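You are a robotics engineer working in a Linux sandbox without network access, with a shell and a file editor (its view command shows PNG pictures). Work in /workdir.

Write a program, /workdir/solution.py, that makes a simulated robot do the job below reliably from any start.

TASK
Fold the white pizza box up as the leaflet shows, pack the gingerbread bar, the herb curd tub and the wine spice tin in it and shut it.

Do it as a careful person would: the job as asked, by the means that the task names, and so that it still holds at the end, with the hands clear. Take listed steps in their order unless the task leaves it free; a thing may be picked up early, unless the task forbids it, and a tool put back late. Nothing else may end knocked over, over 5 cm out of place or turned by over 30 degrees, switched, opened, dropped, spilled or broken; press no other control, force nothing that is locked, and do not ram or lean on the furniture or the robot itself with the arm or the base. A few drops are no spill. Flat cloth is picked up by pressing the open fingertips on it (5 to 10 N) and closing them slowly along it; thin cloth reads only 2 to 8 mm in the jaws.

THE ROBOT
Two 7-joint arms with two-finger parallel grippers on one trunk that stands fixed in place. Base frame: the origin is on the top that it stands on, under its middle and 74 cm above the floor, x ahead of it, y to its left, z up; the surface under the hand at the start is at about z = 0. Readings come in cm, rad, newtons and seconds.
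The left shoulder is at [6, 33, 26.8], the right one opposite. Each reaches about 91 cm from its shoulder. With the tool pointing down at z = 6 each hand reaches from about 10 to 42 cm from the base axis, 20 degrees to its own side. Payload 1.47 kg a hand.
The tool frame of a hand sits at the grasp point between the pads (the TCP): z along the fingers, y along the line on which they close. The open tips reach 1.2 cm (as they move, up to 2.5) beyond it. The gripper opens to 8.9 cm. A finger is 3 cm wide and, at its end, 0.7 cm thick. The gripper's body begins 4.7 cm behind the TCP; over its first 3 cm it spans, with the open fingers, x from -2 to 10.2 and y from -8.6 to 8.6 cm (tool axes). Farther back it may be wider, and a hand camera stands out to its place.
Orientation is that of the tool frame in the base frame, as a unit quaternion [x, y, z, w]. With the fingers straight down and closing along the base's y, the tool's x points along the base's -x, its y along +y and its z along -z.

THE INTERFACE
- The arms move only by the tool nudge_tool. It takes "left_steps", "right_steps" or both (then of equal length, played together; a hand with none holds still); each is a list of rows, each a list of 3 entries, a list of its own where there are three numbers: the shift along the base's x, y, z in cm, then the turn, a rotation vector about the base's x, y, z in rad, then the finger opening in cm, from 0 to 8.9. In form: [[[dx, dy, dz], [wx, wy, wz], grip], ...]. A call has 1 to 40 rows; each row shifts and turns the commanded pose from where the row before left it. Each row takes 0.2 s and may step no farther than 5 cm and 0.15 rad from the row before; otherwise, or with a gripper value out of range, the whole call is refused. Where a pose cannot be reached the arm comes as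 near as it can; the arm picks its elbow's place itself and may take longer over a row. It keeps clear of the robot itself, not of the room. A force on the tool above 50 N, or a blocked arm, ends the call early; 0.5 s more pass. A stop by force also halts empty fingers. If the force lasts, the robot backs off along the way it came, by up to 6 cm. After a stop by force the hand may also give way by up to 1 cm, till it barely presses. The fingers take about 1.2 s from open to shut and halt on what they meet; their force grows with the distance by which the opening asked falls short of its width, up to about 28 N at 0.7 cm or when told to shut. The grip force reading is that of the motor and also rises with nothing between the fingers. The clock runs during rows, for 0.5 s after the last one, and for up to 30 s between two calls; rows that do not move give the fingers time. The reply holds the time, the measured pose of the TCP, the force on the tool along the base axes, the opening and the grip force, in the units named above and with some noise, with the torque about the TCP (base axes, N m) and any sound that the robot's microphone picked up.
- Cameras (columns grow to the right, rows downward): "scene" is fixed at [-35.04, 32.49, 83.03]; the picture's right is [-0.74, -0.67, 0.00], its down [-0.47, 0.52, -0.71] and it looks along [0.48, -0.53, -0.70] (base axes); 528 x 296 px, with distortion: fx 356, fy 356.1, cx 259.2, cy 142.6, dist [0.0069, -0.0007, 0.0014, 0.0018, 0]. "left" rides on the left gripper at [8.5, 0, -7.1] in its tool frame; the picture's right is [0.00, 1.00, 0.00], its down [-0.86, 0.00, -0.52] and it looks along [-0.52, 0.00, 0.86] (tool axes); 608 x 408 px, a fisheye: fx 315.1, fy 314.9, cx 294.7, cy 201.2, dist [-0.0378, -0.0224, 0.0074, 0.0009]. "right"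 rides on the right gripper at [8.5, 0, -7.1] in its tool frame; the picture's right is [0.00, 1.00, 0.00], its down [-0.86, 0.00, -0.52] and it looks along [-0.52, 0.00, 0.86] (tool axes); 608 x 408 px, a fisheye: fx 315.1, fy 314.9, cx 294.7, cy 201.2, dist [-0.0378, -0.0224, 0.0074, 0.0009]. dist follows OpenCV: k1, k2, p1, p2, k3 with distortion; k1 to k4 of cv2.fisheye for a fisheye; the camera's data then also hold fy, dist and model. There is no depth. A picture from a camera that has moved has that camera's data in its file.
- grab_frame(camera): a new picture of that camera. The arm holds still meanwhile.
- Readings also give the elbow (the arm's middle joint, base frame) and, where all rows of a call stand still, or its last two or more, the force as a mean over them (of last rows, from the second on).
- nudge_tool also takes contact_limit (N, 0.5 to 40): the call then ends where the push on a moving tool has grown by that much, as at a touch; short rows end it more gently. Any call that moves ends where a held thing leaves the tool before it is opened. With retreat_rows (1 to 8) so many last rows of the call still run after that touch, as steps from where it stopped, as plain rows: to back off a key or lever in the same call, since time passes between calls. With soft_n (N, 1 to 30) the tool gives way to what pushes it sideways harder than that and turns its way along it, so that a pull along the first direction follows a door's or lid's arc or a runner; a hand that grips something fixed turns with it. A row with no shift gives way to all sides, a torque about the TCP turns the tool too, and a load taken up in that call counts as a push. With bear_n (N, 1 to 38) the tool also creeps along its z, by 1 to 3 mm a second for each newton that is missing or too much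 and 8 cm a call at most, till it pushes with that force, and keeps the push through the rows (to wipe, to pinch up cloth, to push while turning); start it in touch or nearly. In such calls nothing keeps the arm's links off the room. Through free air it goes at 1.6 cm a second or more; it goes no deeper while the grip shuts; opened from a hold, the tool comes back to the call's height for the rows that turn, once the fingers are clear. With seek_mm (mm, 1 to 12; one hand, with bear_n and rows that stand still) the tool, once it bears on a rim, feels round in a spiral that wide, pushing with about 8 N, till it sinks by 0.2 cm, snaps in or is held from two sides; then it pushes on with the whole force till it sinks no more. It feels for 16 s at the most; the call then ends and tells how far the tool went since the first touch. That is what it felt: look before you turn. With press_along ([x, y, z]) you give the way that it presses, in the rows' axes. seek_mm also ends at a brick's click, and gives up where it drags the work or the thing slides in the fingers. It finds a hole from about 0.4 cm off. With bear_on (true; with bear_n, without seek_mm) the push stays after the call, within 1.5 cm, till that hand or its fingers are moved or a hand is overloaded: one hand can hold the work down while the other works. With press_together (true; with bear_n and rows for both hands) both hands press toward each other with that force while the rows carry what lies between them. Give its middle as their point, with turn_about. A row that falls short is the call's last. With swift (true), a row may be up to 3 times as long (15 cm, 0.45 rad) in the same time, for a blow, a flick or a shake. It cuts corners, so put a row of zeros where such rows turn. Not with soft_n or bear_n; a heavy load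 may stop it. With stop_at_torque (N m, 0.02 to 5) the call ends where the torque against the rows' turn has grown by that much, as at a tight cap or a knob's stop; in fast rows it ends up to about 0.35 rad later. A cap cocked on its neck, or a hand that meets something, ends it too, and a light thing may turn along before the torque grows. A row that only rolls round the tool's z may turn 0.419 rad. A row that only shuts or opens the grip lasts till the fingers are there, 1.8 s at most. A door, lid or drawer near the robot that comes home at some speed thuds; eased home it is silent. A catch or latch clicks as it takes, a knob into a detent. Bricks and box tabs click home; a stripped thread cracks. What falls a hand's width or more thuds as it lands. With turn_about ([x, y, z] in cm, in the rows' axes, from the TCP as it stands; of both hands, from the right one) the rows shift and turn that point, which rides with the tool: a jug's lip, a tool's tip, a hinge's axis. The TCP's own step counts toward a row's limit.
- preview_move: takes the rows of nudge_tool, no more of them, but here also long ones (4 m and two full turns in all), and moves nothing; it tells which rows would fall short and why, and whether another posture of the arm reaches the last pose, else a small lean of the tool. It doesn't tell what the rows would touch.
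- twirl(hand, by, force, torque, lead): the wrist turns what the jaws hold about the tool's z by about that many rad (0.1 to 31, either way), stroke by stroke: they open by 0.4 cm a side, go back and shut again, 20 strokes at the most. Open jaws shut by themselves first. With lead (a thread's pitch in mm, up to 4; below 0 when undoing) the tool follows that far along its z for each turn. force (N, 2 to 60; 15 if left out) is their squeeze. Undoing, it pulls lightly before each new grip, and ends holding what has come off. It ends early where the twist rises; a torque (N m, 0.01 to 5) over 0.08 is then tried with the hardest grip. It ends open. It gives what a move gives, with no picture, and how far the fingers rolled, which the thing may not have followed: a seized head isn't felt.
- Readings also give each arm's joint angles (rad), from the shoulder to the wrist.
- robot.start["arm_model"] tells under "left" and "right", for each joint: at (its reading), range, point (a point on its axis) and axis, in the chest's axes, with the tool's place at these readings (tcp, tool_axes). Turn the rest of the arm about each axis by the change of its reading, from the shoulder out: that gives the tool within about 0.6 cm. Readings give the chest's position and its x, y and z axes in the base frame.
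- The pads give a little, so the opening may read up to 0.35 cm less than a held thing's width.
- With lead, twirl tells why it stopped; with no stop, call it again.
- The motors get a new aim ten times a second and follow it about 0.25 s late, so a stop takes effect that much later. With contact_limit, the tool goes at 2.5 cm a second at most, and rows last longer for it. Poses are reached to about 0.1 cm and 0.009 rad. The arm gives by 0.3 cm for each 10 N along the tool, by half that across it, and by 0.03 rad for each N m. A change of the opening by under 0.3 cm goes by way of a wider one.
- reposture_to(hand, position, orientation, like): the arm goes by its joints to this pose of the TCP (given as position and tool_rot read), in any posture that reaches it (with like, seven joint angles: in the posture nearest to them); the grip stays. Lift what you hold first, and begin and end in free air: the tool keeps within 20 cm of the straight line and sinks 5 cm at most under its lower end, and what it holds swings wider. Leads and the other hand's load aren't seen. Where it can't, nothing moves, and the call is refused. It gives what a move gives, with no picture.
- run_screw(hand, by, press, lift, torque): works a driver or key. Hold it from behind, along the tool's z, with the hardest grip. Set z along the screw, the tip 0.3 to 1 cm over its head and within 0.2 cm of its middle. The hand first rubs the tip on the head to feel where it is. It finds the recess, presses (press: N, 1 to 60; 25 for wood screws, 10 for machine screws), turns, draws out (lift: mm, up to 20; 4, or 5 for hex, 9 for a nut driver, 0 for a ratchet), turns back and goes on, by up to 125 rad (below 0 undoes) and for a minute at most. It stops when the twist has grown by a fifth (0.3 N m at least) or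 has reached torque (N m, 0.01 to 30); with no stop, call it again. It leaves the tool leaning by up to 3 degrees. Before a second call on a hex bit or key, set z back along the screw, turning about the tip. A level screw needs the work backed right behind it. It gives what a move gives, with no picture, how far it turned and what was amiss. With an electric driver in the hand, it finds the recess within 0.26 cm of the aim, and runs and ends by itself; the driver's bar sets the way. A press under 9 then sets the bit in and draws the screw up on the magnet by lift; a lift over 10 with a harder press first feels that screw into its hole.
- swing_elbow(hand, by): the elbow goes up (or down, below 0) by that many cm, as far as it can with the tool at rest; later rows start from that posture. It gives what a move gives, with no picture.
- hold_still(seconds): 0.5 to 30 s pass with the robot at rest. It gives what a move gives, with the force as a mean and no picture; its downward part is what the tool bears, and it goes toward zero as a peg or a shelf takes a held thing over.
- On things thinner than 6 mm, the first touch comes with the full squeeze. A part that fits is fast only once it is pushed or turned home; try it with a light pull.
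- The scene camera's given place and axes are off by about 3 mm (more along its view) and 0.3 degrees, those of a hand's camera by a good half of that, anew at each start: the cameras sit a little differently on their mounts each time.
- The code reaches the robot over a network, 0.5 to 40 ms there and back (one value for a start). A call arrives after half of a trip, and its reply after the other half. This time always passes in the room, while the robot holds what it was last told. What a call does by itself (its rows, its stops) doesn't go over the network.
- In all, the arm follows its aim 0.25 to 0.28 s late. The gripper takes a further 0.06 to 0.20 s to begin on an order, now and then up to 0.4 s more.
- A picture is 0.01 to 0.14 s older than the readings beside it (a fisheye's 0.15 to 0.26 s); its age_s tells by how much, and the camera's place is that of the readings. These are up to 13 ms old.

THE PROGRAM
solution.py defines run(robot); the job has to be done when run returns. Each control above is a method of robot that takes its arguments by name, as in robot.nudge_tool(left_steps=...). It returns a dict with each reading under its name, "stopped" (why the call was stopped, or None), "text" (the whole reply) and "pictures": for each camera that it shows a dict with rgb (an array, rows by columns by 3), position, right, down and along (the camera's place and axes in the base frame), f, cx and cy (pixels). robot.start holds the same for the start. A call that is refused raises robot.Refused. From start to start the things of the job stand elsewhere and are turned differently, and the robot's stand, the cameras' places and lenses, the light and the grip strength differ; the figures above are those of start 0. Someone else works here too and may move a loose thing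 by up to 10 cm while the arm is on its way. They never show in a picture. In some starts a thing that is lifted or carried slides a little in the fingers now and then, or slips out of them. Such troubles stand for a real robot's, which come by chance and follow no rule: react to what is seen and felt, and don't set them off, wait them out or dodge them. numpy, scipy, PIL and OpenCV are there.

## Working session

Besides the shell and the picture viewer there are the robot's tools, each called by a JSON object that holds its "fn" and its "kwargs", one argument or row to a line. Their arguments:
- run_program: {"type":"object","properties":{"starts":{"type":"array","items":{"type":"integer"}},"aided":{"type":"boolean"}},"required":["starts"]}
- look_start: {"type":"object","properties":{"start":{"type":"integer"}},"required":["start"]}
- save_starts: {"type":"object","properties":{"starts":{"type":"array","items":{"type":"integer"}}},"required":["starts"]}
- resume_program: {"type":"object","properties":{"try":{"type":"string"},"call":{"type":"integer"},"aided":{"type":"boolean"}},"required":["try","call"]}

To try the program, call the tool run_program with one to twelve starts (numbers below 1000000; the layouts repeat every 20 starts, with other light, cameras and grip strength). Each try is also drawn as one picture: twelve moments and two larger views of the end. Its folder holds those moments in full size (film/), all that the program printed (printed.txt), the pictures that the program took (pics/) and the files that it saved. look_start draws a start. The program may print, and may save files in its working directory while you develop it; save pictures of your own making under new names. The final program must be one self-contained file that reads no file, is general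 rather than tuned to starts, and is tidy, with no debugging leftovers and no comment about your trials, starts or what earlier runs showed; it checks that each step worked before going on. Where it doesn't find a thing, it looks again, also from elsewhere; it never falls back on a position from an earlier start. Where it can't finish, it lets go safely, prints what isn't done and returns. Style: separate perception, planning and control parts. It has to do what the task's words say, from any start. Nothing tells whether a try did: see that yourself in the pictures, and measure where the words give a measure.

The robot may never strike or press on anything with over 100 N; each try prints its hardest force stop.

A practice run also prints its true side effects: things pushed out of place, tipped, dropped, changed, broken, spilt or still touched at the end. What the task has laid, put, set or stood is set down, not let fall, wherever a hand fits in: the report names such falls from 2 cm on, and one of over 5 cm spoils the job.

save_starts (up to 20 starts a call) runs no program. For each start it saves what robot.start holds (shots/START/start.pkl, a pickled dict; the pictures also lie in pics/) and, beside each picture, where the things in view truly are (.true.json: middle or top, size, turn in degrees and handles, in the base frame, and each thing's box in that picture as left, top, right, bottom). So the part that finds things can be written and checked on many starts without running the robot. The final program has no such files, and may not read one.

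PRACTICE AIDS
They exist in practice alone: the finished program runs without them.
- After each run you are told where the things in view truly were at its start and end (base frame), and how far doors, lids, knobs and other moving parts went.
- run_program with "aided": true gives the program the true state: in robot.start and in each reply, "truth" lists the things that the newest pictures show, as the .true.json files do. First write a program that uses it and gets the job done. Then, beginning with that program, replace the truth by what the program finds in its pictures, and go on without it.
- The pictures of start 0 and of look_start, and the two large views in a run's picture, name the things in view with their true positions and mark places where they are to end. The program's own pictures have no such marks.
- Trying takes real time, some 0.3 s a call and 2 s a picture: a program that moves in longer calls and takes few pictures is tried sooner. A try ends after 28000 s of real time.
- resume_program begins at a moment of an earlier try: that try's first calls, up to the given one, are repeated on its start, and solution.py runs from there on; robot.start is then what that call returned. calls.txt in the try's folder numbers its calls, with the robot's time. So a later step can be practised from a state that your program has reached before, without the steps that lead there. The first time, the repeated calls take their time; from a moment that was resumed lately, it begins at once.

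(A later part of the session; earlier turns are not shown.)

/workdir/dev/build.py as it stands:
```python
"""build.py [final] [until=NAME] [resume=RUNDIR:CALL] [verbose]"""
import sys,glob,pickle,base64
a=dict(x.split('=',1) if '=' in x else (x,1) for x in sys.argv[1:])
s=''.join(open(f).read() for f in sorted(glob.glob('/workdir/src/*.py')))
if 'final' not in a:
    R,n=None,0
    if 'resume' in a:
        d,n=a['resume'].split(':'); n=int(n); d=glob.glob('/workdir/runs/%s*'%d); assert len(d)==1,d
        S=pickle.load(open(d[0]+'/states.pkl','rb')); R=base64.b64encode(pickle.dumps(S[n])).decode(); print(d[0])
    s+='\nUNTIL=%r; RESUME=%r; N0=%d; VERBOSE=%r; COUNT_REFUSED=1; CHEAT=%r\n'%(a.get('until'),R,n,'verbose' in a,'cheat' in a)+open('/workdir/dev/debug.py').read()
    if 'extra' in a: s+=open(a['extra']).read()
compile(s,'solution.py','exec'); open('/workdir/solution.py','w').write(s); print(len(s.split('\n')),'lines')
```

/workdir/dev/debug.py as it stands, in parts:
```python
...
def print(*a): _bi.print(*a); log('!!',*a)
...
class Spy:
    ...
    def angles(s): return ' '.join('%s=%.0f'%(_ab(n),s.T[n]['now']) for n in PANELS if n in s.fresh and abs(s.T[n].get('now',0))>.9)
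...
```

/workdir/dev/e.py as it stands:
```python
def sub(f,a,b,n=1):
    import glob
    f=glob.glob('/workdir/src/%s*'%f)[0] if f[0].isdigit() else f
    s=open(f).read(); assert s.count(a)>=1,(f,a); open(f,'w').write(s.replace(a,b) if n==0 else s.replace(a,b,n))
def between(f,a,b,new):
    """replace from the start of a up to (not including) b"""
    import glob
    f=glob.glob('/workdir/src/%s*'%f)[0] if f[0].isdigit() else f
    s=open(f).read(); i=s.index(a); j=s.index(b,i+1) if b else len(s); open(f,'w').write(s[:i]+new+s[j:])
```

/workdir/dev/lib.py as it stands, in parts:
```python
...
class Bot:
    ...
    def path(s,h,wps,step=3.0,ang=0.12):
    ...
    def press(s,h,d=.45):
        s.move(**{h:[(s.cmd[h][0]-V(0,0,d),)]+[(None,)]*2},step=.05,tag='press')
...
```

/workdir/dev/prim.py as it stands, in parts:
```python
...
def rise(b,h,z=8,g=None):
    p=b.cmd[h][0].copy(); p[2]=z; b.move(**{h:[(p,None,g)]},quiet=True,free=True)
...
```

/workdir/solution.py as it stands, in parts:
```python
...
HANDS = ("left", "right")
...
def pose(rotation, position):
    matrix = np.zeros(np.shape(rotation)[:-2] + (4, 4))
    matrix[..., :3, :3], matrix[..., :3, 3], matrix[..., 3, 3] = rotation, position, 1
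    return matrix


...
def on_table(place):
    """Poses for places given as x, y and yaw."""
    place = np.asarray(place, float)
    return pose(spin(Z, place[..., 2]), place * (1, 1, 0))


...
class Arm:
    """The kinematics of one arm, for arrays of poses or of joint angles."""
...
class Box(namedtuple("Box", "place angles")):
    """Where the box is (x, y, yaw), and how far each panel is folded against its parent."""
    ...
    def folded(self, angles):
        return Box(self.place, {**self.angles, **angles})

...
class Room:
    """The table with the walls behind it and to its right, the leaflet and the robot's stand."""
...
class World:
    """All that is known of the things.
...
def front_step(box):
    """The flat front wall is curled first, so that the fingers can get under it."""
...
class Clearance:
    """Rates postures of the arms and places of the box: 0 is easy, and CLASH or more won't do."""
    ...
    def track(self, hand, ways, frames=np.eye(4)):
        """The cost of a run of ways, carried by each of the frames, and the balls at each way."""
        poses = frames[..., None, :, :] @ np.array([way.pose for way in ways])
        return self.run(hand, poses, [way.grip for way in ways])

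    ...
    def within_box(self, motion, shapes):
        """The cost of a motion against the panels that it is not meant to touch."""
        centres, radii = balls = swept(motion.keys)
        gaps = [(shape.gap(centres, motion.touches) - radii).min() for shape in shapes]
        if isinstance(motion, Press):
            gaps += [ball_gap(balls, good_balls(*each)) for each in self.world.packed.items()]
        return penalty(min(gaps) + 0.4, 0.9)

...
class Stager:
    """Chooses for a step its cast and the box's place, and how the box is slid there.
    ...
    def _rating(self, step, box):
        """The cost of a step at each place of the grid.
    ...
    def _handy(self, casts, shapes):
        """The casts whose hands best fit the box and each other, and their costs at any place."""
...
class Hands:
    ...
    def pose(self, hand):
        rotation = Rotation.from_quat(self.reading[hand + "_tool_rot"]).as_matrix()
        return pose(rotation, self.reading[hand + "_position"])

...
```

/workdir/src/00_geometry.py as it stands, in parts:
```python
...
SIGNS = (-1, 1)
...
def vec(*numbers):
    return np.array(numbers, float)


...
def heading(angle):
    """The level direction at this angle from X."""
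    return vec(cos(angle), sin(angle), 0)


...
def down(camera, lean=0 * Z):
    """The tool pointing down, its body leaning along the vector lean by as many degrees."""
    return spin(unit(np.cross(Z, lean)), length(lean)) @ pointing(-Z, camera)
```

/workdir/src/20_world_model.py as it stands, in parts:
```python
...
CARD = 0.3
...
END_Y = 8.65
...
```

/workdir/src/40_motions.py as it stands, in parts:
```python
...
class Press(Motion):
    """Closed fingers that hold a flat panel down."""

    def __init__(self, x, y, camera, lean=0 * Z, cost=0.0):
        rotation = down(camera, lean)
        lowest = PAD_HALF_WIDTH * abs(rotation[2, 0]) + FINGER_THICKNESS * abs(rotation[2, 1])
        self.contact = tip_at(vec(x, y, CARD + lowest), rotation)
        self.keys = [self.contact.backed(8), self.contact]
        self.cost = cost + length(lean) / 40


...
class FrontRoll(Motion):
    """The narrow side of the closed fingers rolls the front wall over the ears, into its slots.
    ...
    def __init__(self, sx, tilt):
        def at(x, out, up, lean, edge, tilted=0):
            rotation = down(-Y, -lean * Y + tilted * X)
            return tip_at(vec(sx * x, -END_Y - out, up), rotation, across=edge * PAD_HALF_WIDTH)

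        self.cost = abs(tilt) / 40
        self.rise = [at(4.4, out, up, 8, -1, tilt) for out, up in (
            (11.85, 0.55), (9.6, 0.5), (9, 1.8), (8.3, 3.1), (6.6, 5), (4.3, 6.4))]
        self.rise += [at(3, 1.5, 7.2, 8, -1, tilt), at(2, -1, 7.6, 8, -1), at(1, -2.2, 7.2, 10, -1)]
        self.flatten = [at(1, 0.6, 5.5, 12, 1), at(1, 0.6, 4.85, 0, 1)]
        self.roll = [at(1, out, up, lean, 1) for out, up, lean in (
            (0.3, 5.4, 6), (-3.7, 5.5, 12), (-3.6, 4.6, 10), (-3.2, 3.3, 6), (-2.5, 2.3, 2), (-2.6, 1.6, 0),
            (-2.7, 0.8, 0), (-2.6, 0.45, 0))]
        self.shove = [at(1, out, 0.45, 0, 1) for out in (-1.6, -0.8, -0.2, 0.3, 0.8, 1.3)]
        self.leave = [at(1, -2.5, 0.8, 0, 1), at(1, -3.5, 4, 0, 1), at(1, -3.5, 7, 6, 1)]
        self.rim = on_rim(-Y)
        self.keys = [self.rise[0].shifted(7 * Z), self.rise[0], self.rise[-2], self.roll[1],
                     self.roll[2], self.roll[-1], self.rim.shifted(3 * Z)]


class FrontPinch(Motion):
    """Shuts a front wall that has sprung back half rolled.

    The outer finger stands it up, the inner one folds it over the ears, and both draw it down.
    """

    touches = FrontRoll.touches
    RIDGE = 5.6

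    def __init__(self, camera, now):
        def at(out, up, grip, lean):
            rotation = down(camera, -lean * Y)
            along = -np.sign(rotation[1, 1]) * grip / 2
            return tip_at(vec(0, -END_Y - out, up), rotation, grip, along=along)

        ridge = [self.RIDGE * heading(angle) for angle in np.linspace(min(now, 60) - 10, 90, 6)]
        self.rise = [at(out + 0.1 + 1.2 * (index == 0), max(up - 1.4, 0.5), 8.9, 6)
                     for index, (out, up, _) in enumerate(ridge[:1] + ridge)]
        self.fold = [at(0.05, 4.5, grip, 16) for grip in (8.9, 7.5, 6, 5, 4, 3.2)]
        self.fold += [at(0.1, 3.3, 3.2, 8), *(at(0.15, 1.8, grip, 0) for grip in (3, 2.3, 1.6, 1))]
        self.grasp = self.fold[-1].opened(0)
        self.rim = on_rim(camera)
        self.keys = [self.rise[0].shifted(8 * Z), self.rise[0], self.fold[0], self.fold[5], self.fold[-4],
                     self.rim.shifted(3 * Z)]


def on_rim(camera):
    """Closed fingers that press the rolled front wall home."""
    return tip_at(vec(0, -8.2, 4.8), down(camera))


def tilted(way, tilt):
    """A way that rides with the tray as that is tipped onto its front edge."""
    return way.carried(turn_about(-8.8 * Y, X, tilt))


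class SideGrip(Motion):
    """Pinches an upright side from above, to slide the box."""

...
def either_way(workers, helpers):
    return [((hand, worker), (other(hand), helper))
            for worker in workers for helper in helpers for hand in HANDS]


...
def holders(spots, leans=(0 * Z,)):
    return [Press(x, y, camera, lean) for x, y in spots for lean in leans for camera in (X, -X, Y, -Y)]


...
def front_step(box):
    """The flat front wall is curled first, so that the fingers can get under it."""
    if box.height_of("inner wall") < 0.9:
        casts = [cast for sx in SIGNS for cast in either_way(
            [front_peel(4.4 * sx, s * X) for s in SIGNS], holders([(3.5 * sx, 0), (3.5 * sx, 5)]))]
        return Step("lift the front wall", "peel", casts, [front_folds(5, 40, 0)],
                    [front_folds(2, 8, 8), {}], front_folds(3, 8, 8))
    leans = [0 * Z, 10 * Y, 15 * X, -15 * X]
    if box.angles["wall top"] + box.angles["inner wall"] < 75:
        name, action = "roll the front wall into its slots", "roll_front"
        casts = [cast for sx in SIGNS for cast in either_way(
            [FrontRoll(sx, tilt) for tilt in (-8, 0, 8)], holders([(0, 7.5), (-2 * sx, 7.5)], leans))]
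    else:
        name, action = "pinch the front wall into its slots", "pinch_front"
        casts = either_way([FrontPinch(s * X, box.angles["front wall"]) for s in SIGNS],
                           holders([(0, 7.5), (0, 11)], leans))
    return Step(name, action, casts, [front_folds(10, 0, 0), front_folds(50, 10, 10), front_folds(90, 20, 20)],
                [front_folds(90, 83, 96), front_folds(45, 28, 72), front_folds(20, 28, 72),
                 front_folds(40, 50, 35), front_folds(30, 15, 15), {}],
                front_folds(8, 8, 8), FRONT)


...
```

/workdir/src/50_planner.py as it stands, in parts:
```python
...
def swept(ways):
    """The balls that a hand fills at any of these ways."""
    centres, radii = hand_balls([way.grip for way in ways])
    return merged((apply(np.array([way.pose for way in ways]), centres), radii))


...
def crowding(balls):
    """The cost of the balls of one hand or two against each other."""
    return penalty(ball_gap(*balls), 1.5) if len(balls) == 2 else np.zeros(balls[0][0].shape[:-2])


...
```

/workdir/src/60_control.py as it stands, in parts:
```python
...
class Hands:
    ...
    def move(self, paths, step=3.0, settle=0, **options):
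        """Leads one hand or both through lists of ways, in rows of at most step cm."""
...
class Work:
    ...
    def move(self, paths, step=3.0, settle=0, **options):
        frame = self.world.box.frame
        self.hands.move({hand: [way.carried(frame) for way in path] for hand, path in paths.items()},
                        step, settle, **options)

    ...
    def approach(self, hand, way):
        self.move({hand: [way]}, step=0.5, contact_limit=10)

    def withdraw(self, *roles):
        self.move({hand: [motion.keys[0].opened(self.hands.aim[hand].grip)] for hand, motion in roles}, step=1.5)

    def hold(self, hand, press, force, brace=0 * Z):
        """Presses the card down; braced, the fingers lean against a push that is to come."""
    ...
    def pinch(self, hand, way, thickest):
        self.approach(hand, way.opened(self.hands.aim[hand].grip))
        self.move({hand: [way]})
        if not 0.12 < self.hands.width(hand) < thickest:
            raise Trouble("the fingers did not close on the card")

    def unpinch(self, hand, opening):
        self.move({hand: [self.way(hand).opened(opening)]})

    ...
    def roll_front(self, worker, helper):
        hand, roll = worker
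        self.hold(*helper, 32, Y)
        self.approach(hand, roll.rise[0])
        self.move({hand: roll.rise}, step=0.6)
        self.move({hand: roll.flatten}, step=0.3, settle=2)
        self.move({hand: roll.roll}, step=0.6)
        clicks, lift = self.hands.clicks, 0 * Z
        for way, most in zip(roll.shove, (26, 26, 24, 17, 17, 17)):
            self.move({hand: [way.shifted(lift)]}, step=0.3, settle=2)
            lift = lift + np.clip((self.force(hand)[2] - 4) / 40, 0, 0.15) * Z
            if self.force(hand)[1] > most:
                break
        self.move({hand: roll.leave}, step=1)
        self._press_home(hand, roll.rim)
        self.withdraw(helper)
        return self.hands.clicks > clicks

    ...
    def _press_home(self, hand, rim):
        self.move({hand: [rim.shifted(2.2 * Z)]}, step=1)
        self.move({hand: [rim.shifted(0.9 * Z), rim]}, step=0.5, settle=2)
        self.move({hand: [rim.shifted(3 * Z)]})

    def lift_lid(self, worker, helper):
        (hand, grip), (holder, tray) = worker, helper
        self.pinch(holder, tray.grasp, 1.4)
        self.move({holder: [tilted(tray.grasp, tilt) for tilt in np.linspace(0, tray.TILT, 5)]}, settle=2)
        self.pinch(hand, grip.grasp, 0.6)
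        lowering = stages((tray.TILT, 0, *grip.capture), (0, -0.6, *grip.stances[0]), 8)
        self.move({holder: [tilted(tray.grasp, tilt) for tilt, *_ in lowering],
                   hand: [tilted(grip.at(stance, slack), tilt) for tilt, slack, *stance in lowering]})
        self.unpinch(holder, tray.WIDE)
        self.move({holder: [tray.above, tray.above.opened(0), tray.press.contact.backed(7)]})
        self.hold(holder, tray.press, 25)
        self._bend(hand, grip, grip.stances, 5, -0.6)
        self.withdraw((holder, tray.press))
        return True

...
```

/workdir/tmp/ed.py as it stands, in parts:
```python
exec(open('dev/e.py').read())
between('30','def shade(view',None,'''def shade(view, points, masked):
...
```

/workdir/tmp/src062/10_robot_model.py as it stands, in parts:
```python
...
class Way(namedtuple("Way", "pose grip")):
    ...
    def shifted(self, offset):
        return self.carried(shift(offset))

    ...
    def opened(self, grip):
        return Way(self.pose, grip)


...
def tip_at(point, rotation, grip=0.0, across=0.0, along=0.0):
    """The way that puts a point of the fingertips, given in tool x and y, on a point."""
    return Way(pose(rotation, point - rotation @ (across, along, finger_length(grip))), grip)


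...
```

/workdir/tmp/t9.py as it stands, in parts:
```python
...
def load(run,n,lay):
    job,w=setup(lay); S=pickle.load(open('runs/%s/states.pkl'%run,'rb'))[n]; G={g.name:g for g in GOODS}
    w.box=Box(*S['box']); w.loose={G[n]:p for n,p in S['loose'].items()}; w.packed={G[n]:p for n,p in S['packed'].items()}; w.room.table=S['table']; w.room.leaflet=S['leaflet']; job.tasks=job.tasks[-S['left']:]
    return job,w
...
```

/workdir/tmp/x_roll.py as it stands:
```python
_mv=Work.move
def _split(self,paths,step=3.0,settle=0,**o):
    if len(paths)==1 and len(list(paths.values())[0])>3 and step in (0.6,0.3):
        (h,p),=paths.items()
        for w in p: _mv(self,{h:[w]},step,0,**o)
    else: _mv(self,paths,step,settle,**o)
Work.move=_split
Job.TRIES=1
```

```bash
cd /workdir && python3 - <<'E'
exec(open('dev/e.py').read())
s=open('src/40_motions.py').read()
a=s.index('class FrontPinch(Motion):'); b=s.index('def tilted(way, tilt):')
s=s[:a]+'''class FrontPinch(Motion):
    """Shuts a front wall that has sprung back half rolled.

    The outer finger stands it up, and the inner one folds it over the ears.
    """

    touches = FrontRoll.touches
    RIDGE = 5.6

    def __init__(self, sx, camera, now):
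        def at(out, up, grip, lean):
            rotation = down(camera, -lean * Y)
            along = -np.sign(rotation[1, 1]) * grip / 2
            return tip_at(vec(4.4 * sx, -END_Y - out, up), rotation, grip, along=along)

        ridge = [self.RIDGE * heading(angle) for angle in np.linspace(min(now, 60) - 10, 90, 6)]
        self.rise = [at(out + 0.1 + 1.2 * (index == 0), max(up - 1.4, 0.5), 8.9, 6)
                     for index, (out, up, _) in enumerate(ridge[:1] + ridge)]
        self.fold = [at(0.05, 4.5, grip, 16) for grip in (8.9, 7.5, 6, 5, 4, 3.2)]
        self.fold += [at(0.1, 3.3, 3.2, 8), *(at(0.15, 1.8, grip, 0) for grip in (3, 2.3, 1.8, 1.4))]
        self.keys = [self.rise[0].shifted(8 * Z), self.rise[0], self.fold[0], self.fold[5], self.fold[-4],
                     self.fold[-3].shifted(6 * Z)]


class RimPress(Motion):
    """Holds the base down, and then presses on the front wall that the other hand holds shut."""

    touches = FrontRoll.touches

    def __init__(self, sx, camera, lean):
        self.base = Press(4.6 * sx, 6, camera, lean * sx * X)
        self.rim = Press(4.6 * sx, -8.3, camera, lean * sx * X, height=4.8)
        self.over = [self.base.contact.shifted(7 * Z), self.rim.contact.shifted(2.5 * Z)]
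        self.keys = [*self.base.keys, *self.over, self.rim.contact, self.rim.keys[0]]
        self.cost = self.rim.cost


'''+s[b:]
open('src/40_motions.py','w').write(s)
sub('40','''    def __init__(self, x, y, camera, lean=0 * Z, cost=0.0):''','''    def __init__(self, x, y, camera, lean=0 * Z, cost=0.0, height=0.0):''')
sub('40','''tip_at(vec(x, y, CARD + lowest), rotation)''','''tip_at(vec(x, y, height + CARD + lowest), rotation)''')
sub('40','''        self.rim = on_rim(-Y)
''','''        self.rim = tip_at(vec(0, -8.2, 4.8), down(-Y))
''')
sub('40','''    leans = [0 * Z, 10 * Y, 15 * X, -15 * X]
    if box.angles["wall top"] + box.angles["inner wall"] < 75:
        name, action = "roll the front wall into its slots", "roll_front"
''','''    if box.angles["wall top"] + box.angles["inner wall"] < 75:
        name, action = "roll the front wall into its slots", "roll_front"
        leans = [0 * Z, 10 * Y, 15 * X, -15 * X]
''')
sub('40','''        casts = either_way([FrontPinch(s * X, box.angles["front wall"]) for s in SIGNS],
                           holders([(0, 7.5), (0, 11)], leans))
''','''        casts = [cast for sx in SIGNS for cast in either_way(
            [FrontPinch(sx, s * X, box.angles["front wall"]) for s in SIGNS],
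            [RimPress(-sx, camera, lean) for camera in (X, -X, Y, -Y) for lean in (0, -12, -24)])]
''')
s=open('src/60_control.py').read()
a=s.index('        self._press_home(hand, roll.rim)'); b=s.index('    def lift_lid(self')
s=s[:a]+'''        self.move({hand: [roll.rim.shifted(2.2 * Z)]}, step=1)
        self.move({hand: [roll.rim.shifted(0.9 * Z), roll.rim]}, step=0.5, settle=2)
        self.move({hand: roll.keys[-1:]})
        self.withdraw(helper)
        return self.hands.clicks > clicks

    def pinch_front(self, worker, helper):
        (hand, pinch), (holder, press) = worker, helper
        self.hold(holder, press.base, 15)
        self.approach(hand, pinch.rise[0])
        self.move({hand: pinch.rise}, step=0.6)
        self.move({hand: pinch.fold}, step=0.3)
        clicks = self.hands.clicks
        self.move({holder: press.over}, step=1.5)
        self.hold(holder, press.rim, 25)
        self.pinch(hand, pinch.fold[-1].opened(0), 1.6)
        self.unpinch(hand, pinch.keys[-1].grip)
        self.move({hand: pinch.keys[-1:], holder: press.keys[-1:]}, step=1)
        return self.hands.clicks > clicks

'''+s[b:]
open('src/60_control.py','w').write(s)
E
grep -n "^def down" -A12 src/*.py; grep -n "cost=" src/40_motions.py | head; grep -n "def _pair\|def between_hands\|def mutual\|trail" src/50_planner.py
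```

```text
src/00_geometry.py:133:def down(camera, lean=0 * Z):
src/00_geometry.py-134-    """The tool pointing down, its body leaning along the vector lean by as many degrees."""
src/00_geometry.py-135-    return spin(unit(np.cross(Z, lean)), length(lean)) @ pointing(-Z, camera)
46:    def __init__(self, x, y, camera, lean=0 * Z, cost=0.0, height=0.0):
550:        casts += either_hand([Press(x, y, camera, cost=2 + abs(turn) / 2) for x in (-5, 0, 5) for y in (-4, 4)
177:        balls += [swept([way.carried(frame) for way in motion.trail]) for _, motion in casts[best]]
254:            tracks[role], balls = clearance.track(role[0], role[1].trail, frames)
```

```bash
cd /workdir && sed -i 's/for lean in (0, -12, -24)/for lean in (0, 12, 24)/' src/40_motions.py && sed -n 235,290p src/50_planner.py; python3 dev/build.py verbose resume=079_start203:290 "until=lift the lid" extra=tmp/x_roll.py
```

```text
    def _setback(self, step, places):
        costs = np.zeros(len(places))
        for place in [place for name, place in self.failures if name == step.name]:
            costs += 2.5 * (self._effort(place[None], places)[0] < self.SLIDE_COST + 0.2)
        return costs

    def _rate(self, step, box, places):
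        """For each place, the cost of the best cast of a step, and that cast.

        The two arms are tested against each other only where all else is hopeful.
        """
        clearance, frames = self.clearance, on_table(places)
        shapes = [box.folded(shape) for shape in step.shapes]
        lying = [clearance.lying(shape, frames) for shape in shapes]
        covered = np.any([clearance.intruders(balls) for _, balls in lying], 0)
        casts, cast_costs = self._handy(step.casts, shapes)
        tracks, met = {}, {}
        for role in {role for cast in casts for role in cast}:
            tracks[role], balls = clearance.track(role[0], role[1].trail, frames)
            met[role] = covered | clearance.intruders(merged(balls))
        bounds = cast_costs[:, None] + np.max([cost for cost, _ in lying], 0) + [
            sum(tracks[role] for role in cast) + self.PARK_COST * np.any([met[role] for role in cast], 0).sum(-1)
            for cast in casts]
        costs, chosen = np.full(len(places), np.inf), bounds.argmin(0)
        hopeful = (bounds < bounds.min() + 8) | (np.arange(len(places)) == 0)
        for index in np.argsort(bounds.min(1)):
            at = np.flatnonzero(hopeful[index] & (bounds[index] < costs - 0.1))
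            if len(at):
                exact = bounds[index, at] + crowding([merged(clearance.track(hand, motion.keys, frames[at])[1])
                                                      for hand, motion in casts[index]])
                chosen[at[exact < costs[at]]] = index
                costs[at] = np.minimum(costs[at], exact)
        return np.where(np.isinf(costs), bounds.min(0) + CLASH, costs), [casts[index] for index in chosen]

    def _handy(self, casts, shapes):
        """The casts whose hands best fit the box and each other, and their costs at any place."""
        motions = {motion for cast in casts for _, motion in cast}
        own = {motion: motion.cost + self.clearance.within_box(motion, shapes) for motion in motions}
        hands = {motion: swept(motion.keys) for motion in motions}
        costs = np.array([sum(own[motion] for _, motion in cast) for cast in casts])
        kept = costs + [crowding([hands[motion] for _, motion in cast]) for cast in casts] < costs.min() + 6
        kept |= not kept.any()
        return list(itertools.compress(casts, kept)), costs[kept]

    def _slide(self, goal):
        """The best way to slide the box to a place, straight or in a bow."""
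        clearance, box = self.clearance, self.world.box
        share = np.linspace(0, 1, 13)[:, None]
        bows = grid((0, -4, 4), (0, -8, 8), (0, -15, 15))
        offset = np.r_[goal[:2] - box.place[:2], wrap(goal[2] - box.place[2])]
        paths = box.place + share * offset + bows[:, None] * np.sin(np.pi * share)
        lying, (outlines, radii) = clearance.lying(box, on_table(paths))
        costs = (np.maximum(lying - lying[:, :1], 0).max(1) + np.abs(bows) @ (0.04, 0.04, 0.02)
                 + self.PARK_COST * clearance.intruders((outlines, radii)).any(1).sum(-1))
        kept = np.argsort(costs)[:3]
/workdir/runs/079_start203
2972 lines
```

{"fn": "resume_program", "kwargs": {
  "try": "079_start203",
  "call": 290,
  "aided": true
}}

```text
start 203: the program ran to its end; ended at 610 s after 24 calls; force stops 0; side effects: none; picture: runs/083_start203/film.png
truly, at the start (base frame, cm): white pizza box middle [15.5, 2.5, 0.2], turned 175.0 degrees; gingerbread bar middle [37.1, -32.1, 1.0], turned 88.0 degrees; white pizza box inside top [15.4, 2.3, 0.3], turned 175.0 degrees; herb curd tub middle [19.5, 32.9, 1.3], turned 161.0 degrees; wine spice tin middle [31.3, 21.9, 1.1], turned -53.0 degrees; leaflet middle [49.0, 5.0, 13.3], turned -87.0 degrees; white pizza box left back ear middle [25.0, -9.3, 0.2], turned to 0.0 degrees (shut 90.0, open 0.0); white pizza box left side middle [26.0, 1.6, 0.2], turned to 0.0 degrees (shut 90.0, open 0.0); white pizza box left lid wing middle [23.2, -20.1, 0.2], turned to 0.0 degrees (shut 90.0, open 0.0); white pizza box left front ear middle [26.9, 12.8, 0.2], turned to -0.0 degrees (shut 90.0, open 0.0); white pizza box back wall middle [14.5, -8.5, 0.2], turned to -0.0 degrees (shut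 90.0, open 0.0); white pizza box inner wall middle [16.8, 19.0, 0.2], turned to 0.0 degrees (shut 90.0, open 0.0); white pizza box lid middle [13.7, -19.0, 0.2], turned to 0.0 degrees (shut 90.0, open 0.0); white pizza box wall top middle [16.6, 16.3, 0.2], turned to -0.0 degrees (shut 90.0, open 0.0); white pizza box front wall middle [16.4, 13.6, 0.2], turned to -0.0 degrees (shut 90.0, open 0.0)
truly, at the end (base frame, cm): white pizza box middle [16.0, -4.4, 0.2], turned -180.0 degrees; gingerbread bar middle [37.1, -32.1, 1.0], turned 88.0 degrees; white pizza box inside top [16.0, -4.5, 0.3], turned -180.0 degrees; herb curd tub middle [19.5, 32.9, 1.3], turned 161.0 degrees; wine spice tin middle [31.3, 21.9, 1.1], turned -53.0 degrees; white pizza box inner wall middle [16.0, 5.9, 5.5], turned to 75.2 degrees (shut 90.0, open 0.0); white pizza box left front ear middle [21.2, 4.1, 2.5], turned to 87.2 degrees (shut 90.0, open 0.0); white pizza box left side middle [24.1, -4.3, 2.6], turned to 90.3 degrees (shut 90.0, open 0.0); white pizza box front wall middle [16.0, 6.0, 1.9], turned to 45.8 degrees (shut 90.0, open 0.0); white pizza box right front ear middle [10.8, 4.1, 2.5], turned to 87.3 degrees (shut 90.0, open 0.0); white pizza box lid flap middle [16.1, -36.1, 0.2], turned to 0.0 degrees (shut 90.0, open 0.0); white pizza box right side middle [7.9, -4.4, 2.6], turned to 90.4 degrees (shut 90.0, open 0.0); white pizza box left lid wing middle [25.6, -26.3, 0.2], turned to 0.0 degrees (shut 90.0, open 0.0); white pizza box left back ear middle [21.5, -13.0, 2.5], turned to 82.7 degrees (shut 90.0, open 0.0); leaflet middle [49.0, 5.0, 13.3], turned -87.0 degrees; white pizza box lid middle [16.1, -26.0, 0.2], turned to 0.1 degrees (shut 90.0, open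 0.0)
truly, parts that move: white pizza box left back ear turns from 90 (shut) to 0 (open) degrees: 0 at the start, 0 to 82.7 on the way, 82.7 at the end; white pizza box left side turns from 90 (shut) to 0 (open) degrees: 0 at the start, 0 to 90.4 on the way, 90.3 at the end; white pizza box left lid wing turns from 90 (shut) to 0 (open) degrees: 0 at the start, 0 to 0 on the way, 0 at the end; white pizza box left front ear turns from 90 (shut) to 0 (open) degrees: -0 at the start, -0 to 87.3 on the way, 87.2 at the end; white pizza box back wall turns from 90 (shut) to 0 (open) degrees: -0 at the start, -0.1 to -0 on the way, -0.1 at the end; white pizza box inner wall turns from 90 (shut) to 0 (open) degrees: 0 at the start, 0 to 75.3 on the way, 75.2 at the end; white pizza box lid turns from 90 (shut) to 0 (open) degrees: 0 at the start, 0 to 0.1 on the way, 0.1 at the end; white pizza box wall top turns from 90 (shut) to 0 (open) degrees: -0 at the start, -0 to 25.6 on the way, 25.6 at the end
Could not pinch the front wall into its slots, as there is no room for it.
Stopped, as rolling the front wall does not succeed. Not done: rolling the front wall, folding the back wall, folding the flap, folding the left wing, folding the right wing, packing the gingerbread bar, packing the herb curd tub, packing the wine spice tin, tucking the lid in, pressing the lid shut.
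```

```bash
cd /workdir && grep -n "^def crowding" -A16 src/*.py; grep -n "^def swept" -A10 src/*.py; cat > tmp/t18.py <<'E'
import glob,re
src=''.join(open(f).read() for f in sorted(glob.glob('src/*.py')))
exec(src)
for s in SIGNS:
    w=FrontPinch(1,s*X,46)
    for cam in (X,-X,Y,-Y):
        print(s,cam,[round(float(crowding([swept(w.keys),swept(RimPress(-1,cam,l).keys)])),1) for l in (0,12,24,35)])
E
python3 tmp/t18.py; grep -n "def within_box" -A22 src/50_planner.py; grep -n "^CLASH" src/*.py
```

```text
src/50_planner.py:131:def crowding(balls):
src/50_planner.py-132-    """The cost of the balls of one hand or two against each other."""
src/50_planner.py-133-    return penalty(ball_gap(*balls), 1.5) if len(balls) == 2 else np.zeros(balls[0][0].shape[:-2])
src/50_planner.py-134-
src/50_planner.py-135-
src/50_planner.py-136-Slide = namedtuple("Slide", "cost cast places balls")
src/50_planner.py-137-Plan = namedtuple("Plan", "cost cast slide in_the_way balls")
src/50_planner.py-138-
src/50_planner.py-139-
src/50_planner.py-140-class Stager:
src/50_planner.py-141-    """Chooses for a step its cast and the box's place, and how the box is slid there.
src/50_planner.py-142-
src/50_planner.py-143-    Places are chosen from a grid before the robot, with an eye to the steps that are to follow.
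src/50_planner.py-144-    """
src/50_planner.py-145-
src/50_planner.py-146-    SLIDE_COST = 4.0
src/50_planner.py-147-    PARK_COST = 2.0
src/50_planner.py:42:def swept(ways):
src/50_planner.py-43-    """The balls that a hand fills at any of these ways."""
src/50_planner.py-44-    centres, radii = hand_balls([way.grip for way in ways])
src/50_planner.py-45-    return merged((apply(np.array([way.pose for way in ways]), centres), radii))
src/50_planner.py-46-
src/50_planner.py-47-
src/50_planner.py-48-class Clearance:
src/50_planner.py-49-    """Rates postures of the arms and places of the box: 0 is easy, and CLASH or more won't do."""
src/50_planner.py-50-
src/50_planner.py-51-    def __init__(self, world, arms):
src/50_planner.py-52-        self.world, self.arms = world, arms
-1 [1. 0. 0.] [239.5, 160.7, 126.3, 123.5]
-1 [-1. -0. -0.] [225.9, 127.1, 131.2, 59.6]
-1 [0. 1. 0.] [150.5, 242.9, 134.8, 91.6]
-1 [-0. -1. -0.] [133.3, 193.1, 122.4, 91.6]
1 [1. 0. 0.] [239.5, 131.4, 121.7, 49.9]
1 [-1. -0. -0.] [154.0, 56.3, 0.0, 0.0]
1 [0. 1. 0.] [120.5, 51.8, 6.5, 0.0]
1 [-0. -1. -0.] [110.8, 51.8, 6.5, 0.0]
104:    def within_box(self, motion, shapes):
105-        """The cost of a motion against the panels that it is not meant to touch."""
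106-        centres, radii = balls = swept(motion.keys)
107-        gaps = [(shape.gap(centres, motion.touches) - radii).min() for shape in shapes]
108-        if isinstance(motion, Press):
109-            gaps += [ball_gap(balls, good_balls(*each)) for each in self.world.packed.items()]
110-        return penalty(min(gaps) + 0.4, 0.9)
111-
112-    def lying(self, shape, frames):
113-        """The cost of the box against the room, and its outline as balls, for each frame.
114-
115-        Card that lies flat slides under the robot's stand, but nothing may meet the leaflet.
116-        """
117-        room, outline = self.world.room, shape.outline()
118-        points = apply(frames, outline)
119-        stand, raised = np.minimum(room.mast_gap(points), room.pedestal_gap(points)), outline[:, 2] > 0.8
120-        cost = (penalty(np.minimum(room.leaflet_gap(points), room.wall_gap(points)).min(-1), 1.5)
121-                + penalty(stand[..., raised].min(-1, initial=9), 1.5)
122-                + 0.1 * np.maximum(-stand.min(-1), 0) + 3 * ~room.on_top(points).all(-1))
123-        return cost, (points, np.full(len(outline), 0.8))
124-
125-    def intruders(self, balls):
126-        """For each loose good, whether these balls come too near it."""
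src/50_planner.py:7:CLASH = 20.0
```

```bash
cd /workdir && grep ">>>" runs/083_start203/all.txt | cut -c1-220; grep -n "states\|pickle" dev/*.py | head -20; sed -n 140,234p src/50_planner.py
```

```text
>>> == pinch the front wall into its slots t551
>>>   slide L:SideGrip to [ 16.  -4. 180.] c0.5+28.5 
>>>   saw [ 15.8  -4.4 180.5] WT=57(26) IW=48(75)
>>>   cast L:FrontPinch R:RimPress c151.2 
>>>   slide L:SideGrip to [ 22.   4. 135.] c0.1+123.5 ['wine spice tin']
>>> !! Could not pinch the front wall into its slots, as there is no room for it.
>>>   saw [ 15.8  -4.5 180.5] IW=48(75)
>>> NOT felt right
>>> !! Stopped, as rolling the front wall does not succeed. Not done: rolling the front wall, folding the back wall, folding the flap, folding the left wing, folding the right wing, packing the gingerbread bar, packing t
>>> END cpu 54 real 96 FW=46 IW=75 LS=90 LFE=87 LBE=83 RS=90 RFE=87
dev/base0.py:1:import numpy as np, cv2, pickle, json
dev/build.py:2:import sys,glob,pickle,base64
dev/build.py:9:        S=pickle.load(open(d[0]+'/states.pkl','rb')); R=base64.b64encode(pickle.dumps(S[n])).decode(); print(d[0])
dev/crops.py:4:    st=pickle.load(open('/workdir/shots/%s/start.pkl'%n,'rb'))
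dev/debug.py:4:import pickle as _pk, time as _time, builtins as _bi, traceback as _tb, base64 as _b64
dev/debug.py:6:_log=open('log.txt','w'); _all=open('all.txt','w'); _states={}
dev/debug.py:52:    _states[SPY.n]=dict(box=tuple(w.box),loose={g.name:p for g,p in w.loose.items()},packed={g.name:p for g,p in w.packed.items()},table=w.room.table,leaflet=w.room.leaflet,
dev/debug.py:54:    _pk.dump(_states,open('states.pkl','wb'))
dev/ds.py:2:import glob,pickle,cv2,numpy as np,sys
dev/ds.py:7:ST=pickle.load(open(glob.glob('/workdir/shots/*/start.pkl')[0],'rb'))
dev/ds.py:26:            try: D=pickle.load(open(run+'/data.pkl','rb'))
dev/ds.py:28:            start=list(pickle.load(open(run+'/states.pkl','rb')).values())[0]['start']
dev/layouts.py:1:import json,pickle,numpy as np,cv2
dev/layouts.py:8:    return T,pickle.load(open(f'shots/{s}/start.pkl','rb'))
dev/lib.py:1:import numpy as np, cv2, pickle, json, time
class Stager:
    """Chooses for a step its cast and the box's place, and how the box is slid there.

    Places are chosen from a grid before the robot, with an eye to the steps that are to follow.
    """

    SLIDE_COST = 4.0
    PARK_COST = 2.0
    DRIFTS = (0.5, 3.0)
    GRID = grid(np.arange(12, 35, 2), np.arange(-24, 29, 4), np.arange(0, 360, 15))

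    def __init__(self, clearance):
        self.clearance, self.world = clearance, clearance.world
        self.ratings, self.failures = {}, []

    def plan(self, step, later, may_slide, toll=lambda: 0):
        """Later is a list of the steps to come, each with the box as it will find it.

        Toll gives any further cost of the step with the box where the world then has it.
        """
        box = self.world.box
        places = box.place[None]
        costs, casts = self._rate(step, box, places)
        best, slide = 0, None
        if may_slide and box.ajar > 45:
            ahead = self._ahead(later)
            efforts = self._effort(places, self.GRID)[0]
            totals = self._rating(step, box) + ahead + efforts + self._setback(step, self.GRID)
            here = self._setback(step, places)[0] + toll() + ahead[efforts.argmin()]
            if costs[0] + here > totals.min():
                short = np.argsort(totals)[:60]
                places = np.vstack([places, self.GRID[short]])
                costs, casts = self._rate(step, box, places)
                others = ahead[short] + self._setback(step, places[1:])
                best, slide = self._choose(places, costs + np.r_[here, others], toll)
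        frame = on_table(places[best])
        balls = [self.clearance.lying(box.folded(shape), frame)[1] for shape in step.shapes]
        balls += [swept([way.carried(frame) for way in motion.trail]) for _, motion in casts[best]]
        balls += slide.balls if slide else []
        flags = np.any([self.clearance.intruders(each) for each in balls], 0)
        return Plan(costs[best] + (slide.cost if slide else 0), casts[best], slide,
                    [good for (good, _), flag in zip(self.world.goods(), flags) if flag], balls)

    def _effort(self, starts, goals):
        """What it costs at least to slide the box from each start to each goal."""
        offsets = goals - starts[:, None]
        return self.SLIDE_COST + 0.025 * length(offsets[..., :2]) + 0.012 * np.abs(wrap(offsets[..., 2]))

    def _rating(self, step, box):
        """The cost of a step at each place of the grid.

        The box turns far only with its lid up, and it drifts to its front as the lid is lowered.
        """
        if step.name not in self.ratings:
            near = np.abs(wrap(self.GRID[:, 2] - box.place[2])) <= (135 if box.height_of("flap") > 6 else 50)
            near[near] = self.clearance.lying(box, on_table(self.GRID[near]))[0] < CLASH
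            places = self.GRID[near]
            fronts = -on_table(places)[:, :3, 1]
            costs = [self._rate(step, box, places + drift * fronts)[0]
                     for drift in ((0,) if box.ajar > 45 else self.DRIFTS)]
            self.ratings[step.name] = np.full(len(self.GRID), 10 * CLASH)
            self.ratings[step.name][near] = np.max(costs, 0)
        return self.ratings[step.name]

    def _ahead(self, later):
        """For each place of the grid, the least cost of all later steps from there."""
        ahead = np.zeros(len(self.GRID))
        for step, box in reversed(later):
            ahead = ahead + self._rating(step, box)
            if box.ajar > 45:
                goals = np.argsort(ahead)[:100]
                ahead = np.minimum(ahead, (self._effort(self.GRID, self.GRID[goals]) + ahead[goals]).min(1))
        return ahead

    def _choose(self, places, costs, toll):
        """The index of the best place, the first being the present one, and the slide to it."""
        totals = costs + self._effort(places[:1], places)[0]
        best, slide, least, rated = 0, None, costs[0], []
        for index in np.argsort(totals[1:]) + 1:
            fresh = all(np.abs((places[index] - each) / (5, 5, 10)).max() > 1 for each in rated)
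            elsewhere = np.abs(wrap(places[index] - places[0]) / (0.7, 0.7, 2)).max() > 1
            if totals[index] < least and fresh and elsewhere:
                rated.append(places[index])
                candidate = self._slide(places[index])
                with self.world.supposing(box=self.world.box._replace(place=places[index])):
                    total = totals[index] + candidate.cost + toll()
                if total < least:
                    best, slide, least = index, candidate, total
        return best, slide

    def failed(self, step, poses):
        """Notes that a step went wrong with the hands at these poses, so that it is next tried otherwise."""
        self.failures.append((step.name, self.world.box.place))
        for hand, each in poses.items():
            self.clearance.mishaps[hand].append(each)
```

```bash
cd /workdir; cat dev/mk.sh; sed -n 1,70p dev/mock.py | cut -c1-200; sed -n 48,75p dev/debug.py | cut -c1-220
```

```text
#!/bin/bash
# mk.sh "layouts a" "layouts b" thr
cd /workdir; export OMP_NUM_THREADS=1 OPENBLAS_NUM_THREADS=1
python3 dev/mock.py "$1" $3 > tmp/m0.txt 2>&1 &  python3 dev/mock.py "$2" $3 > tmp/m1.txt 2>&1; wait
cat tmp/m0.txt tmp/m1.txt | awk '!s[$0]++' | sed 's/  */ /g; s/\[ /[/g; s/np.float64//g; s/np.int64//g' | cut -c1-${4:-400}
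"""Kinematic dry run of the whole job: mock.py "(layouts)" [explain threshold]"""
import sys,glob,time; sys.path.insert(0,'dev')
exec(compile(''.join(open(f).read() for f in sorted(glob.glob('src/*.py'))),'solution.py','exec'))
from layouts import L
np.set_printoptions(precision=1,suppress=True,linewidth=200)
src=open('dev/plan1.py').read(); exec(src[src.index('def desc'):src.index('def main')])
THR=float(sys.argv[2]) if len(sys.argv)>2 else 99
class Fake:
    class Refused(Exception): pass
    def __init__(s,d):
        s.start=d; s.r={k:v for k,v in d.items() if k!='pictures'}; s.r.update(stopped=None,text=''); s.n=0
        s.arms={h:Arm(d['arm_model'][h],vec(0,0,26.8)) for h in HANDS}
    def put(s,h,P,q=None):
        s.r[h+'_position']=P[:3,3]; s.r[h+'_tool_rot']=Rotation.from_matrix(P[:3,:3]).as_quat(); s.r[h+'_joint angles']=s.arms[h].solve(P)[0] if q is None else q
    def nudge_tool(s,**k):
        s.n+=1
        for h in HANDS:
            if h+'_steps' in k:
                P=pose(Rotation.from_quat(s.r[h+'_tool_rot']).as_matrix(),s.r[h+'_position'])
                for d,w,g in k[h+'_steps']:
                    assert length(np.array(d))<5 and length(np.array(w))<.15 and 0<=g<=8.9
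                    P=pose(Rotation.from_rotvec(w).as_matrix()@P[:3,:3],P[:3,3]+d)
                s.put(h,P); s.r[h+'_width']=g
        return dict(s.r)
    def reposture_to(s,hand,position,orientation,like):
        s.n+=1; s.put(hand,pose(Rotation.from_quat(orientation).as_matrix(),position),np.array(like)); return dict(s.r)
def terms(R,hand,balls,obstacle):
    room=R.world.room; c,r=balls; o=''
    for n,f,sl in (('leaf',room.leaflet_gap,slice(None)),('wall',room.wall_gap,slice(None)),('mast',room.mast_gap,slice(None)),('ped',room.pedestal_gap,Arm.BEFORE_ELBOW)):
        g=(f(c[...,sl,:])-r[sl]).reshape(-1,len(r[sl])); o+=' %s %.1f%s'%(n,g.min(),tuple(map(int,np.unravel_index(g.argmin(),g.shape))))
    return o+' box %.1f other %.1f wrist %.1f'%(R.clearance.box_gap(balls).min(),ball_gap(balls,obstacle).min(),length((c[...,Arm.WRIST,:]-R.arms[hand].shoulder)[...,:2]).min())
def dry(s):
    T,d=L(s); robot=Fake(d); job=Job(robot); w=job.world; out=[]; t0=time.time(); lo=job.lookout
    pl=lambda n:vec(*T[n]['centre'][:2],T[n]['yaw']%360)
    follow=job.pilot._follow
    def _follow(hand,routes):
        r=routes[0]
        if r.cost>8: out.append('~%s%.0f'%(hand[0],r.cost))
        job.vias=getattr(job,'vias',0)+len(r.postures)-1
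        if r.cost>THR:
            arm=job.router.arms[hand]; path=np.linspace([arm.solve(r.lift.pose)[0],*r.postures[:-1]],r.postures,17).transpose(1,0,2).reshape(-1,7)
            print('  route',hand,'%.0f'%r.cost,job.hands.pose(hand)[:3,3],r.lift.pose[:3,3],r.drop.pose[:3,3],path[0],path[-1],terms(job.router,hand,arm.balls(path,0),job.pilot.balls(other(hand))),'| 
        follow(hand,routes)
    job.pilot._follow=_follow
    job.sights=[]
    def sight():
        P=w.box.corners; job.sights.append([(in_picture(job.hands.pose(h),P)&~hidden(apply(job.hands.pose(h),np.array([CAMERA_MOUNT])),P,job.pilot.balls(other(h)))).mean() for h in HANDS])
    def inspect(outcomes=({},),doubts=()):
        w.box=w.box.folded(outcomes[0]); job.pilot.overlook(w.box.corners); sight()
    lo.inspect=inspect; lo.confirm_box=lambda:None; lo.confirm_good=lo.confirm_release=lambda *a:None
    plan=job.stager.plan
    def _plan(step,later,may,*a):
        p=plan(step,later,may,*a); c=p.cost-(p.slide.cost if p.slide else 0)
        if p.in_the_way: return p
        if p.slide:
            out.append('>%d,%d,%d(%.0f)'%(*p.slide.places[-1],p.slide.cost))
            if p.slide.cost>THR: explain_slide(job.stager.clearance,p.slide,w.box)
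        else:
            out.append('%s%s%.0f'%((step.action or 'pk')[-4:].strip('_'),p.cast[0][0][0].upper(),c))
            if c>THR: explain(job.stager.clearance,step,p.cast,w.box.place,w.box)
        return p
    job.stager.plan=_plan
    def act(*cast):
        job.work.move({h:[m.keys[0] if isinstance(m,Press) else m.keys[-1]] for h,m in cast}); return True
    for n in 'peel fold_side fold_ear roll_front raise_lid lift_lid bend_lid fold_wing lower_lid tuck_flap press_lid'.split(): setattr(job.work,n,act)
    def lower(*cast):
        act(*cast); w.box=Box(w.box.to_base(vec(0,-2.4,0)),w.box.angles); return True
    job.work.lower_lid=lower
    def slide(sl):
        w.box=Box(sl.places[-1],w.box.angles); job.work.move({h:[m.keys[0].opened(0)] for h,m in sl.cast})
        old=getattr(cls,name); setattr(cls,name,lambda self,*a,**k:f(old,self,*a,**k))
    return deco
def _snapshot(job):
    w=job.world
    _states[SPY.n]=dict(box=tuple(w.box),loose={g.name:p for g,p in w.loose.items()},packed={g.name:p for g,p in w.packed.items()},table=w.room.table,leaflet=w.room.leaflet,
        left=len(job.tasks),start={k:SPY.start[k] for k in('arm_model','chest position')})
    _pk.dump(_states,open('states.pkl','wb'))
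class _Enough(BaseException): pass
@_wrap(Job,'attempt')
def _(old,self,step,later):
    _snapshot(self)
    if UNTIL and UNTIL in step.name: raise _Enough
    log('==',step.name,'t%.0f'%self.hands.reading['time_s']); r=old(self,step,later)
    if not r: log('NOT felt right')
    return r
@_wrap(Job,'pack')
def _(old,self,good):
    _snapshot(self)
    if UNTIL=='pack': raise _Enough
    log('== pack',good.name); old(self,good); log('  at',self.world.packed[good])
@_wrap(Stager,'plan')
def _(old,self,step,later,may,*a):
    p=old(self,step,later,may,*a)
    d=lambda cast:' '.join(h[0].upper()+':'+type(m).__name__ for h,m in cast)
    if p.slide: log('  slide',d(p.slide.cast),'to',p.slide.places[-1],'c%.1f+%.1f'%(p.slide.cost,p.cost-p.slide.cost),[g.name for g in p.in_the_way] or '')
    elif p.cost>4 or p.in_the_way or VERBOSE: log('  cast',d(p.cast),'c%.1f'%p.cost,[g.name for g in p.in_the_way] or '')
    return p
@_wrap(Work,'take')
```

```bash
cd /workdir && cat > tmp/t19.py <<'E'
import sys,glob,time,pickle; sys.path.insert(0,'dev')
exec(compile(''.join(open(f).read() for f in sorted(glob.glob('src/*.py'))),'solution.py','exec'))
np.set_printoptions(precision=1,suppress=True,linewidth=200)
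S=pickle.load(open('runs/079_start203/states.pkl','rb'))[290]
arms={h:Arm(S['start']['arm_model'][h],vec(0,0,26.8)) for h in HANDS}
w=World(Room([a.shoulder for a in arms.values()])); w.room.table=S['table']; w.room.leaflet=S['leaflet']; w.box=Box(*S['box']); w.loose={}
st=Stager(Clearance(w,arms))
print(w.box.place)
step=front_step(w.box)
shapes=[w.box.folded(s) for s in step.shapes]
casts,cc=st._handy(step.casts,shapes)
print(len(casts),cc.round(1))
r=st._rating(step,w.box); i=np.argsort(r)[:5]; print(r[i],st.GRID[i])
for m in {m for c in casts for _,m in c}:
    print(type(m).__name__,m.keys[2].pose[:3,3],m.keys[2].pose[:3,0],round(st.clearance.within_box(m,shapes),1),[st.clearance.track(h,m.trail,on_table(st.GRID[r<200]))[0].min().round(1) for h in HANDS])
E
python3 tmp/t19.py
```

```text
[ 26.4  -4.2 164.8]
96 [23.9 23.9 24.  24.  25.5 25.5 23.9 23.9 24.  24.  25.5 25.5  1.9  1.9 34.2 34.2 30.2 30.2  1.9  1.9 34.2 34.2 30.2 30.2 23.9 23.9 24.  24.  25.5 25.5 23.9 23.9 24.  24.  25.5 25.5  1.9  1.9 34.2
 34.2 30.2 30.2  1.9  1.9 34.2 34.2 30.2 30.2 26.8 26.8 26.1 26.1 26.8 26.8 26.8 26.8 26.1 26.1 26.8 26.8  0.1  0.1 27.5 27.5 36.7 36.7  0.1  0.1 27.5 27.5 36.7 36.7 26.8 26.8 26.1 26.1 26.8 26.8
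 26.8 26.8 26.1 26.1 26.8 26.8  0.1  0.1 27.5 27.5 36.7 36.7  0.1  0.1 27.5 27.5 36.7 36.7]
[28.2 28.3 28.3 28.4 28.4] [[ 28.  24. 180.]
 [ 22.   4. 135.]
 [ 28.   4. 165.]
 [ 16.   0. 120.]
 [ 12. -12. 120.]]
RimPress [ 5.6  6.  10.1] [-0.9  0.   0.4] 24.9 [np.float64(0.0), np.float64(0.0)]
RimPress [-4.6  6.   9.7] [1. 0. 0.] 26.8 [np.float64(0.0), np.float64(0.0)]
RimPress [5.6 6.  9.8] [0. 1. 0.] 29.6 [np.float64(0.0), np.float64(0.0)]
FrontPinch [ 4.4 -4.8  6.9] [-1.  0.  0.] 0.0 [np.float64(0.0), np.float64(0.0)]
RimPress [-4.6  6.   9.7] [ 0. -1.  0.] 0.1 [np.float64(0.0), np.float64(0.0)]
RimPress [ 5.1  6.  10. ] [ 1.   0.  -0.2] 23.7 [np.float64(0.0), np.float64(0.0)]
RimPress [-4.6  6.   9.7] [-1.  0.  0.] 26.8 [np.float64(0.0), np.float64(0.0)]
RimPress [-5.6  6.   9.8] [0. 1. 0.] 36.1 [np.float64(0.0), np.float64(0.0)]
FrontPinch [-4.4 -4.8  6.9] [1. 0. 0.] 0.0 [np.float64(0.2), np.float64(0.0)]
RimPress [-5.1  6.   9.8] [ 0. -1.  0.] 27.2 [np.float64(0.0), np.float64(0.0)]
FrontPinch [ 4.4 -4.8  6.9] [1. 0. 0.] 0.0 [np.float64(0.4), np.float64(0.0)]
RimPress [4.6 6.  9.7] [1. 0. 0.] 23.9 [np.float64(0.0), np.float64(0.0)]
RimPress [-5.1  6.  10. ] [-1.   0.  -0.2] 25.8 [np.float64(0.0), np.float64(0.0)]
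RimPress [-5.1  6.   9.8] [0. 1. 0.] 27.2 [np.float64(0.0), np.float64(0.0)]
RimPress [5.6 6.  9.8] [ 0. -1.  0.] 29.6 [np.float64(0.3), np.float64(0.0)]
RimPress [4.6 6.  9.7] [ 0. -1.  0.] 1.9 [np.float64(0.0), np.float64(0.0)]
RimPress [-5.6  6.   9.8] [ 0. -1.  0.] 36.1 [np.float64(0.0), np.float64(0.0)]
RimPress [5.1 6.  9.8] [0. 1. 0.] 33.9 [np.float64(0.0), np.float64(0.0)]
RimPress [-5.1  6.  10. ] [1.  0.  0.2] 25.8 [np.float64(0.0), np.float64(0.0)]
RimPress [ 5.1  6.  10. ] [-1.   0.   0.2] 23.7 [np.float64(0.0), np.float64(0.0)]
RimPress [-5.6  6.  10.1] [0.9 0.  0.4] 26.2 [np.float64(0.0), np.float64(0.0)]
FrontPinch [-4.4 -4.8  6.9] [-1.  0.  0.] 0.0 [np.float64(0.0), np.float64(0.0)]
RimPress [5.1 6.  9.8] [ 0. -1.  0.] 33.9 [np.float64(0.1), np.float64(0.0)]
RimPress [-4.6  6.   9.7] [0. 1. 0.] 0.1 [np.float64(0.0), np.float64(0.0)]
RimPress [-5.6  6.  10.1] [-0.9  0.  -0.4] 26.2 [np.float64(0.0), np.float64(0.0)]
RimPress [ 5.6  6.  10.1] [ 0.9  0.  -0.4] 24.9 [np.float64(0.0), np.float64(0.0)]
RimPress [4.6 6.  9.7] [-1.  0.  0.] 23.9 [np.float64(0.0), np.float64(0.0)]
RimPress [4.6 6.  9.7] [0. 1. 0.] 1.9 [np.float64(0.0), np.float64(0.0)]
```

```bash
cd /workdir && python3 - <<'E'
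exec(open('dev/e.py').read())
sub('40','self.base = Press(4.6 * sx, 6, camera, lean * sx * X)','self.base = Press(0, 7.5, camera)')
sub('40','self.rim = Press(4.6 * sx, -8.3,','self.rim = Press(5 * sx, -8.3,')
sub('40','vec(4.4 * sx, -END_Y - out, up), rotation, grip','vec(5 * sx, -END_Y - out, up), rotation, grip')
sub('40','for lean in (0, 12, 24)','for lean in (10, 20, 30)')
E
python3 tmp/t19.py | head -8
```

```text
[ 26.4  -4.2 164.8]
24 [0.5 0.5 0.8 0.8 0.8 0.8 1.1 1.1 0.8 0.8 1.1 1.1 0.5 0.5 0.8 0.8 0.8 0.8 1.1 1.1 0.8 0.8 1.1 1.1]
[3.  3.  3.5 3.5 3.7] [[ 26.   0. 180.]
 [ 34. -24. 210.]
 [ 32. -24. 210.]
 [ 24.   0. 180.]
 [ 30. -24. 210.]]
FrontPinch [-5.  -4.8  6.9] [-1.  0.  0.] 0.0 [np.float64(0.0), np.float64(0.0)]
```

```bash
cd /workdir && python3 dev/build.py verbose resume=079_start203:290 "until=lift the lid" extra=tmp/x_roll.py
```

```text
/workdir/runs/079_start203
2972 lines
```

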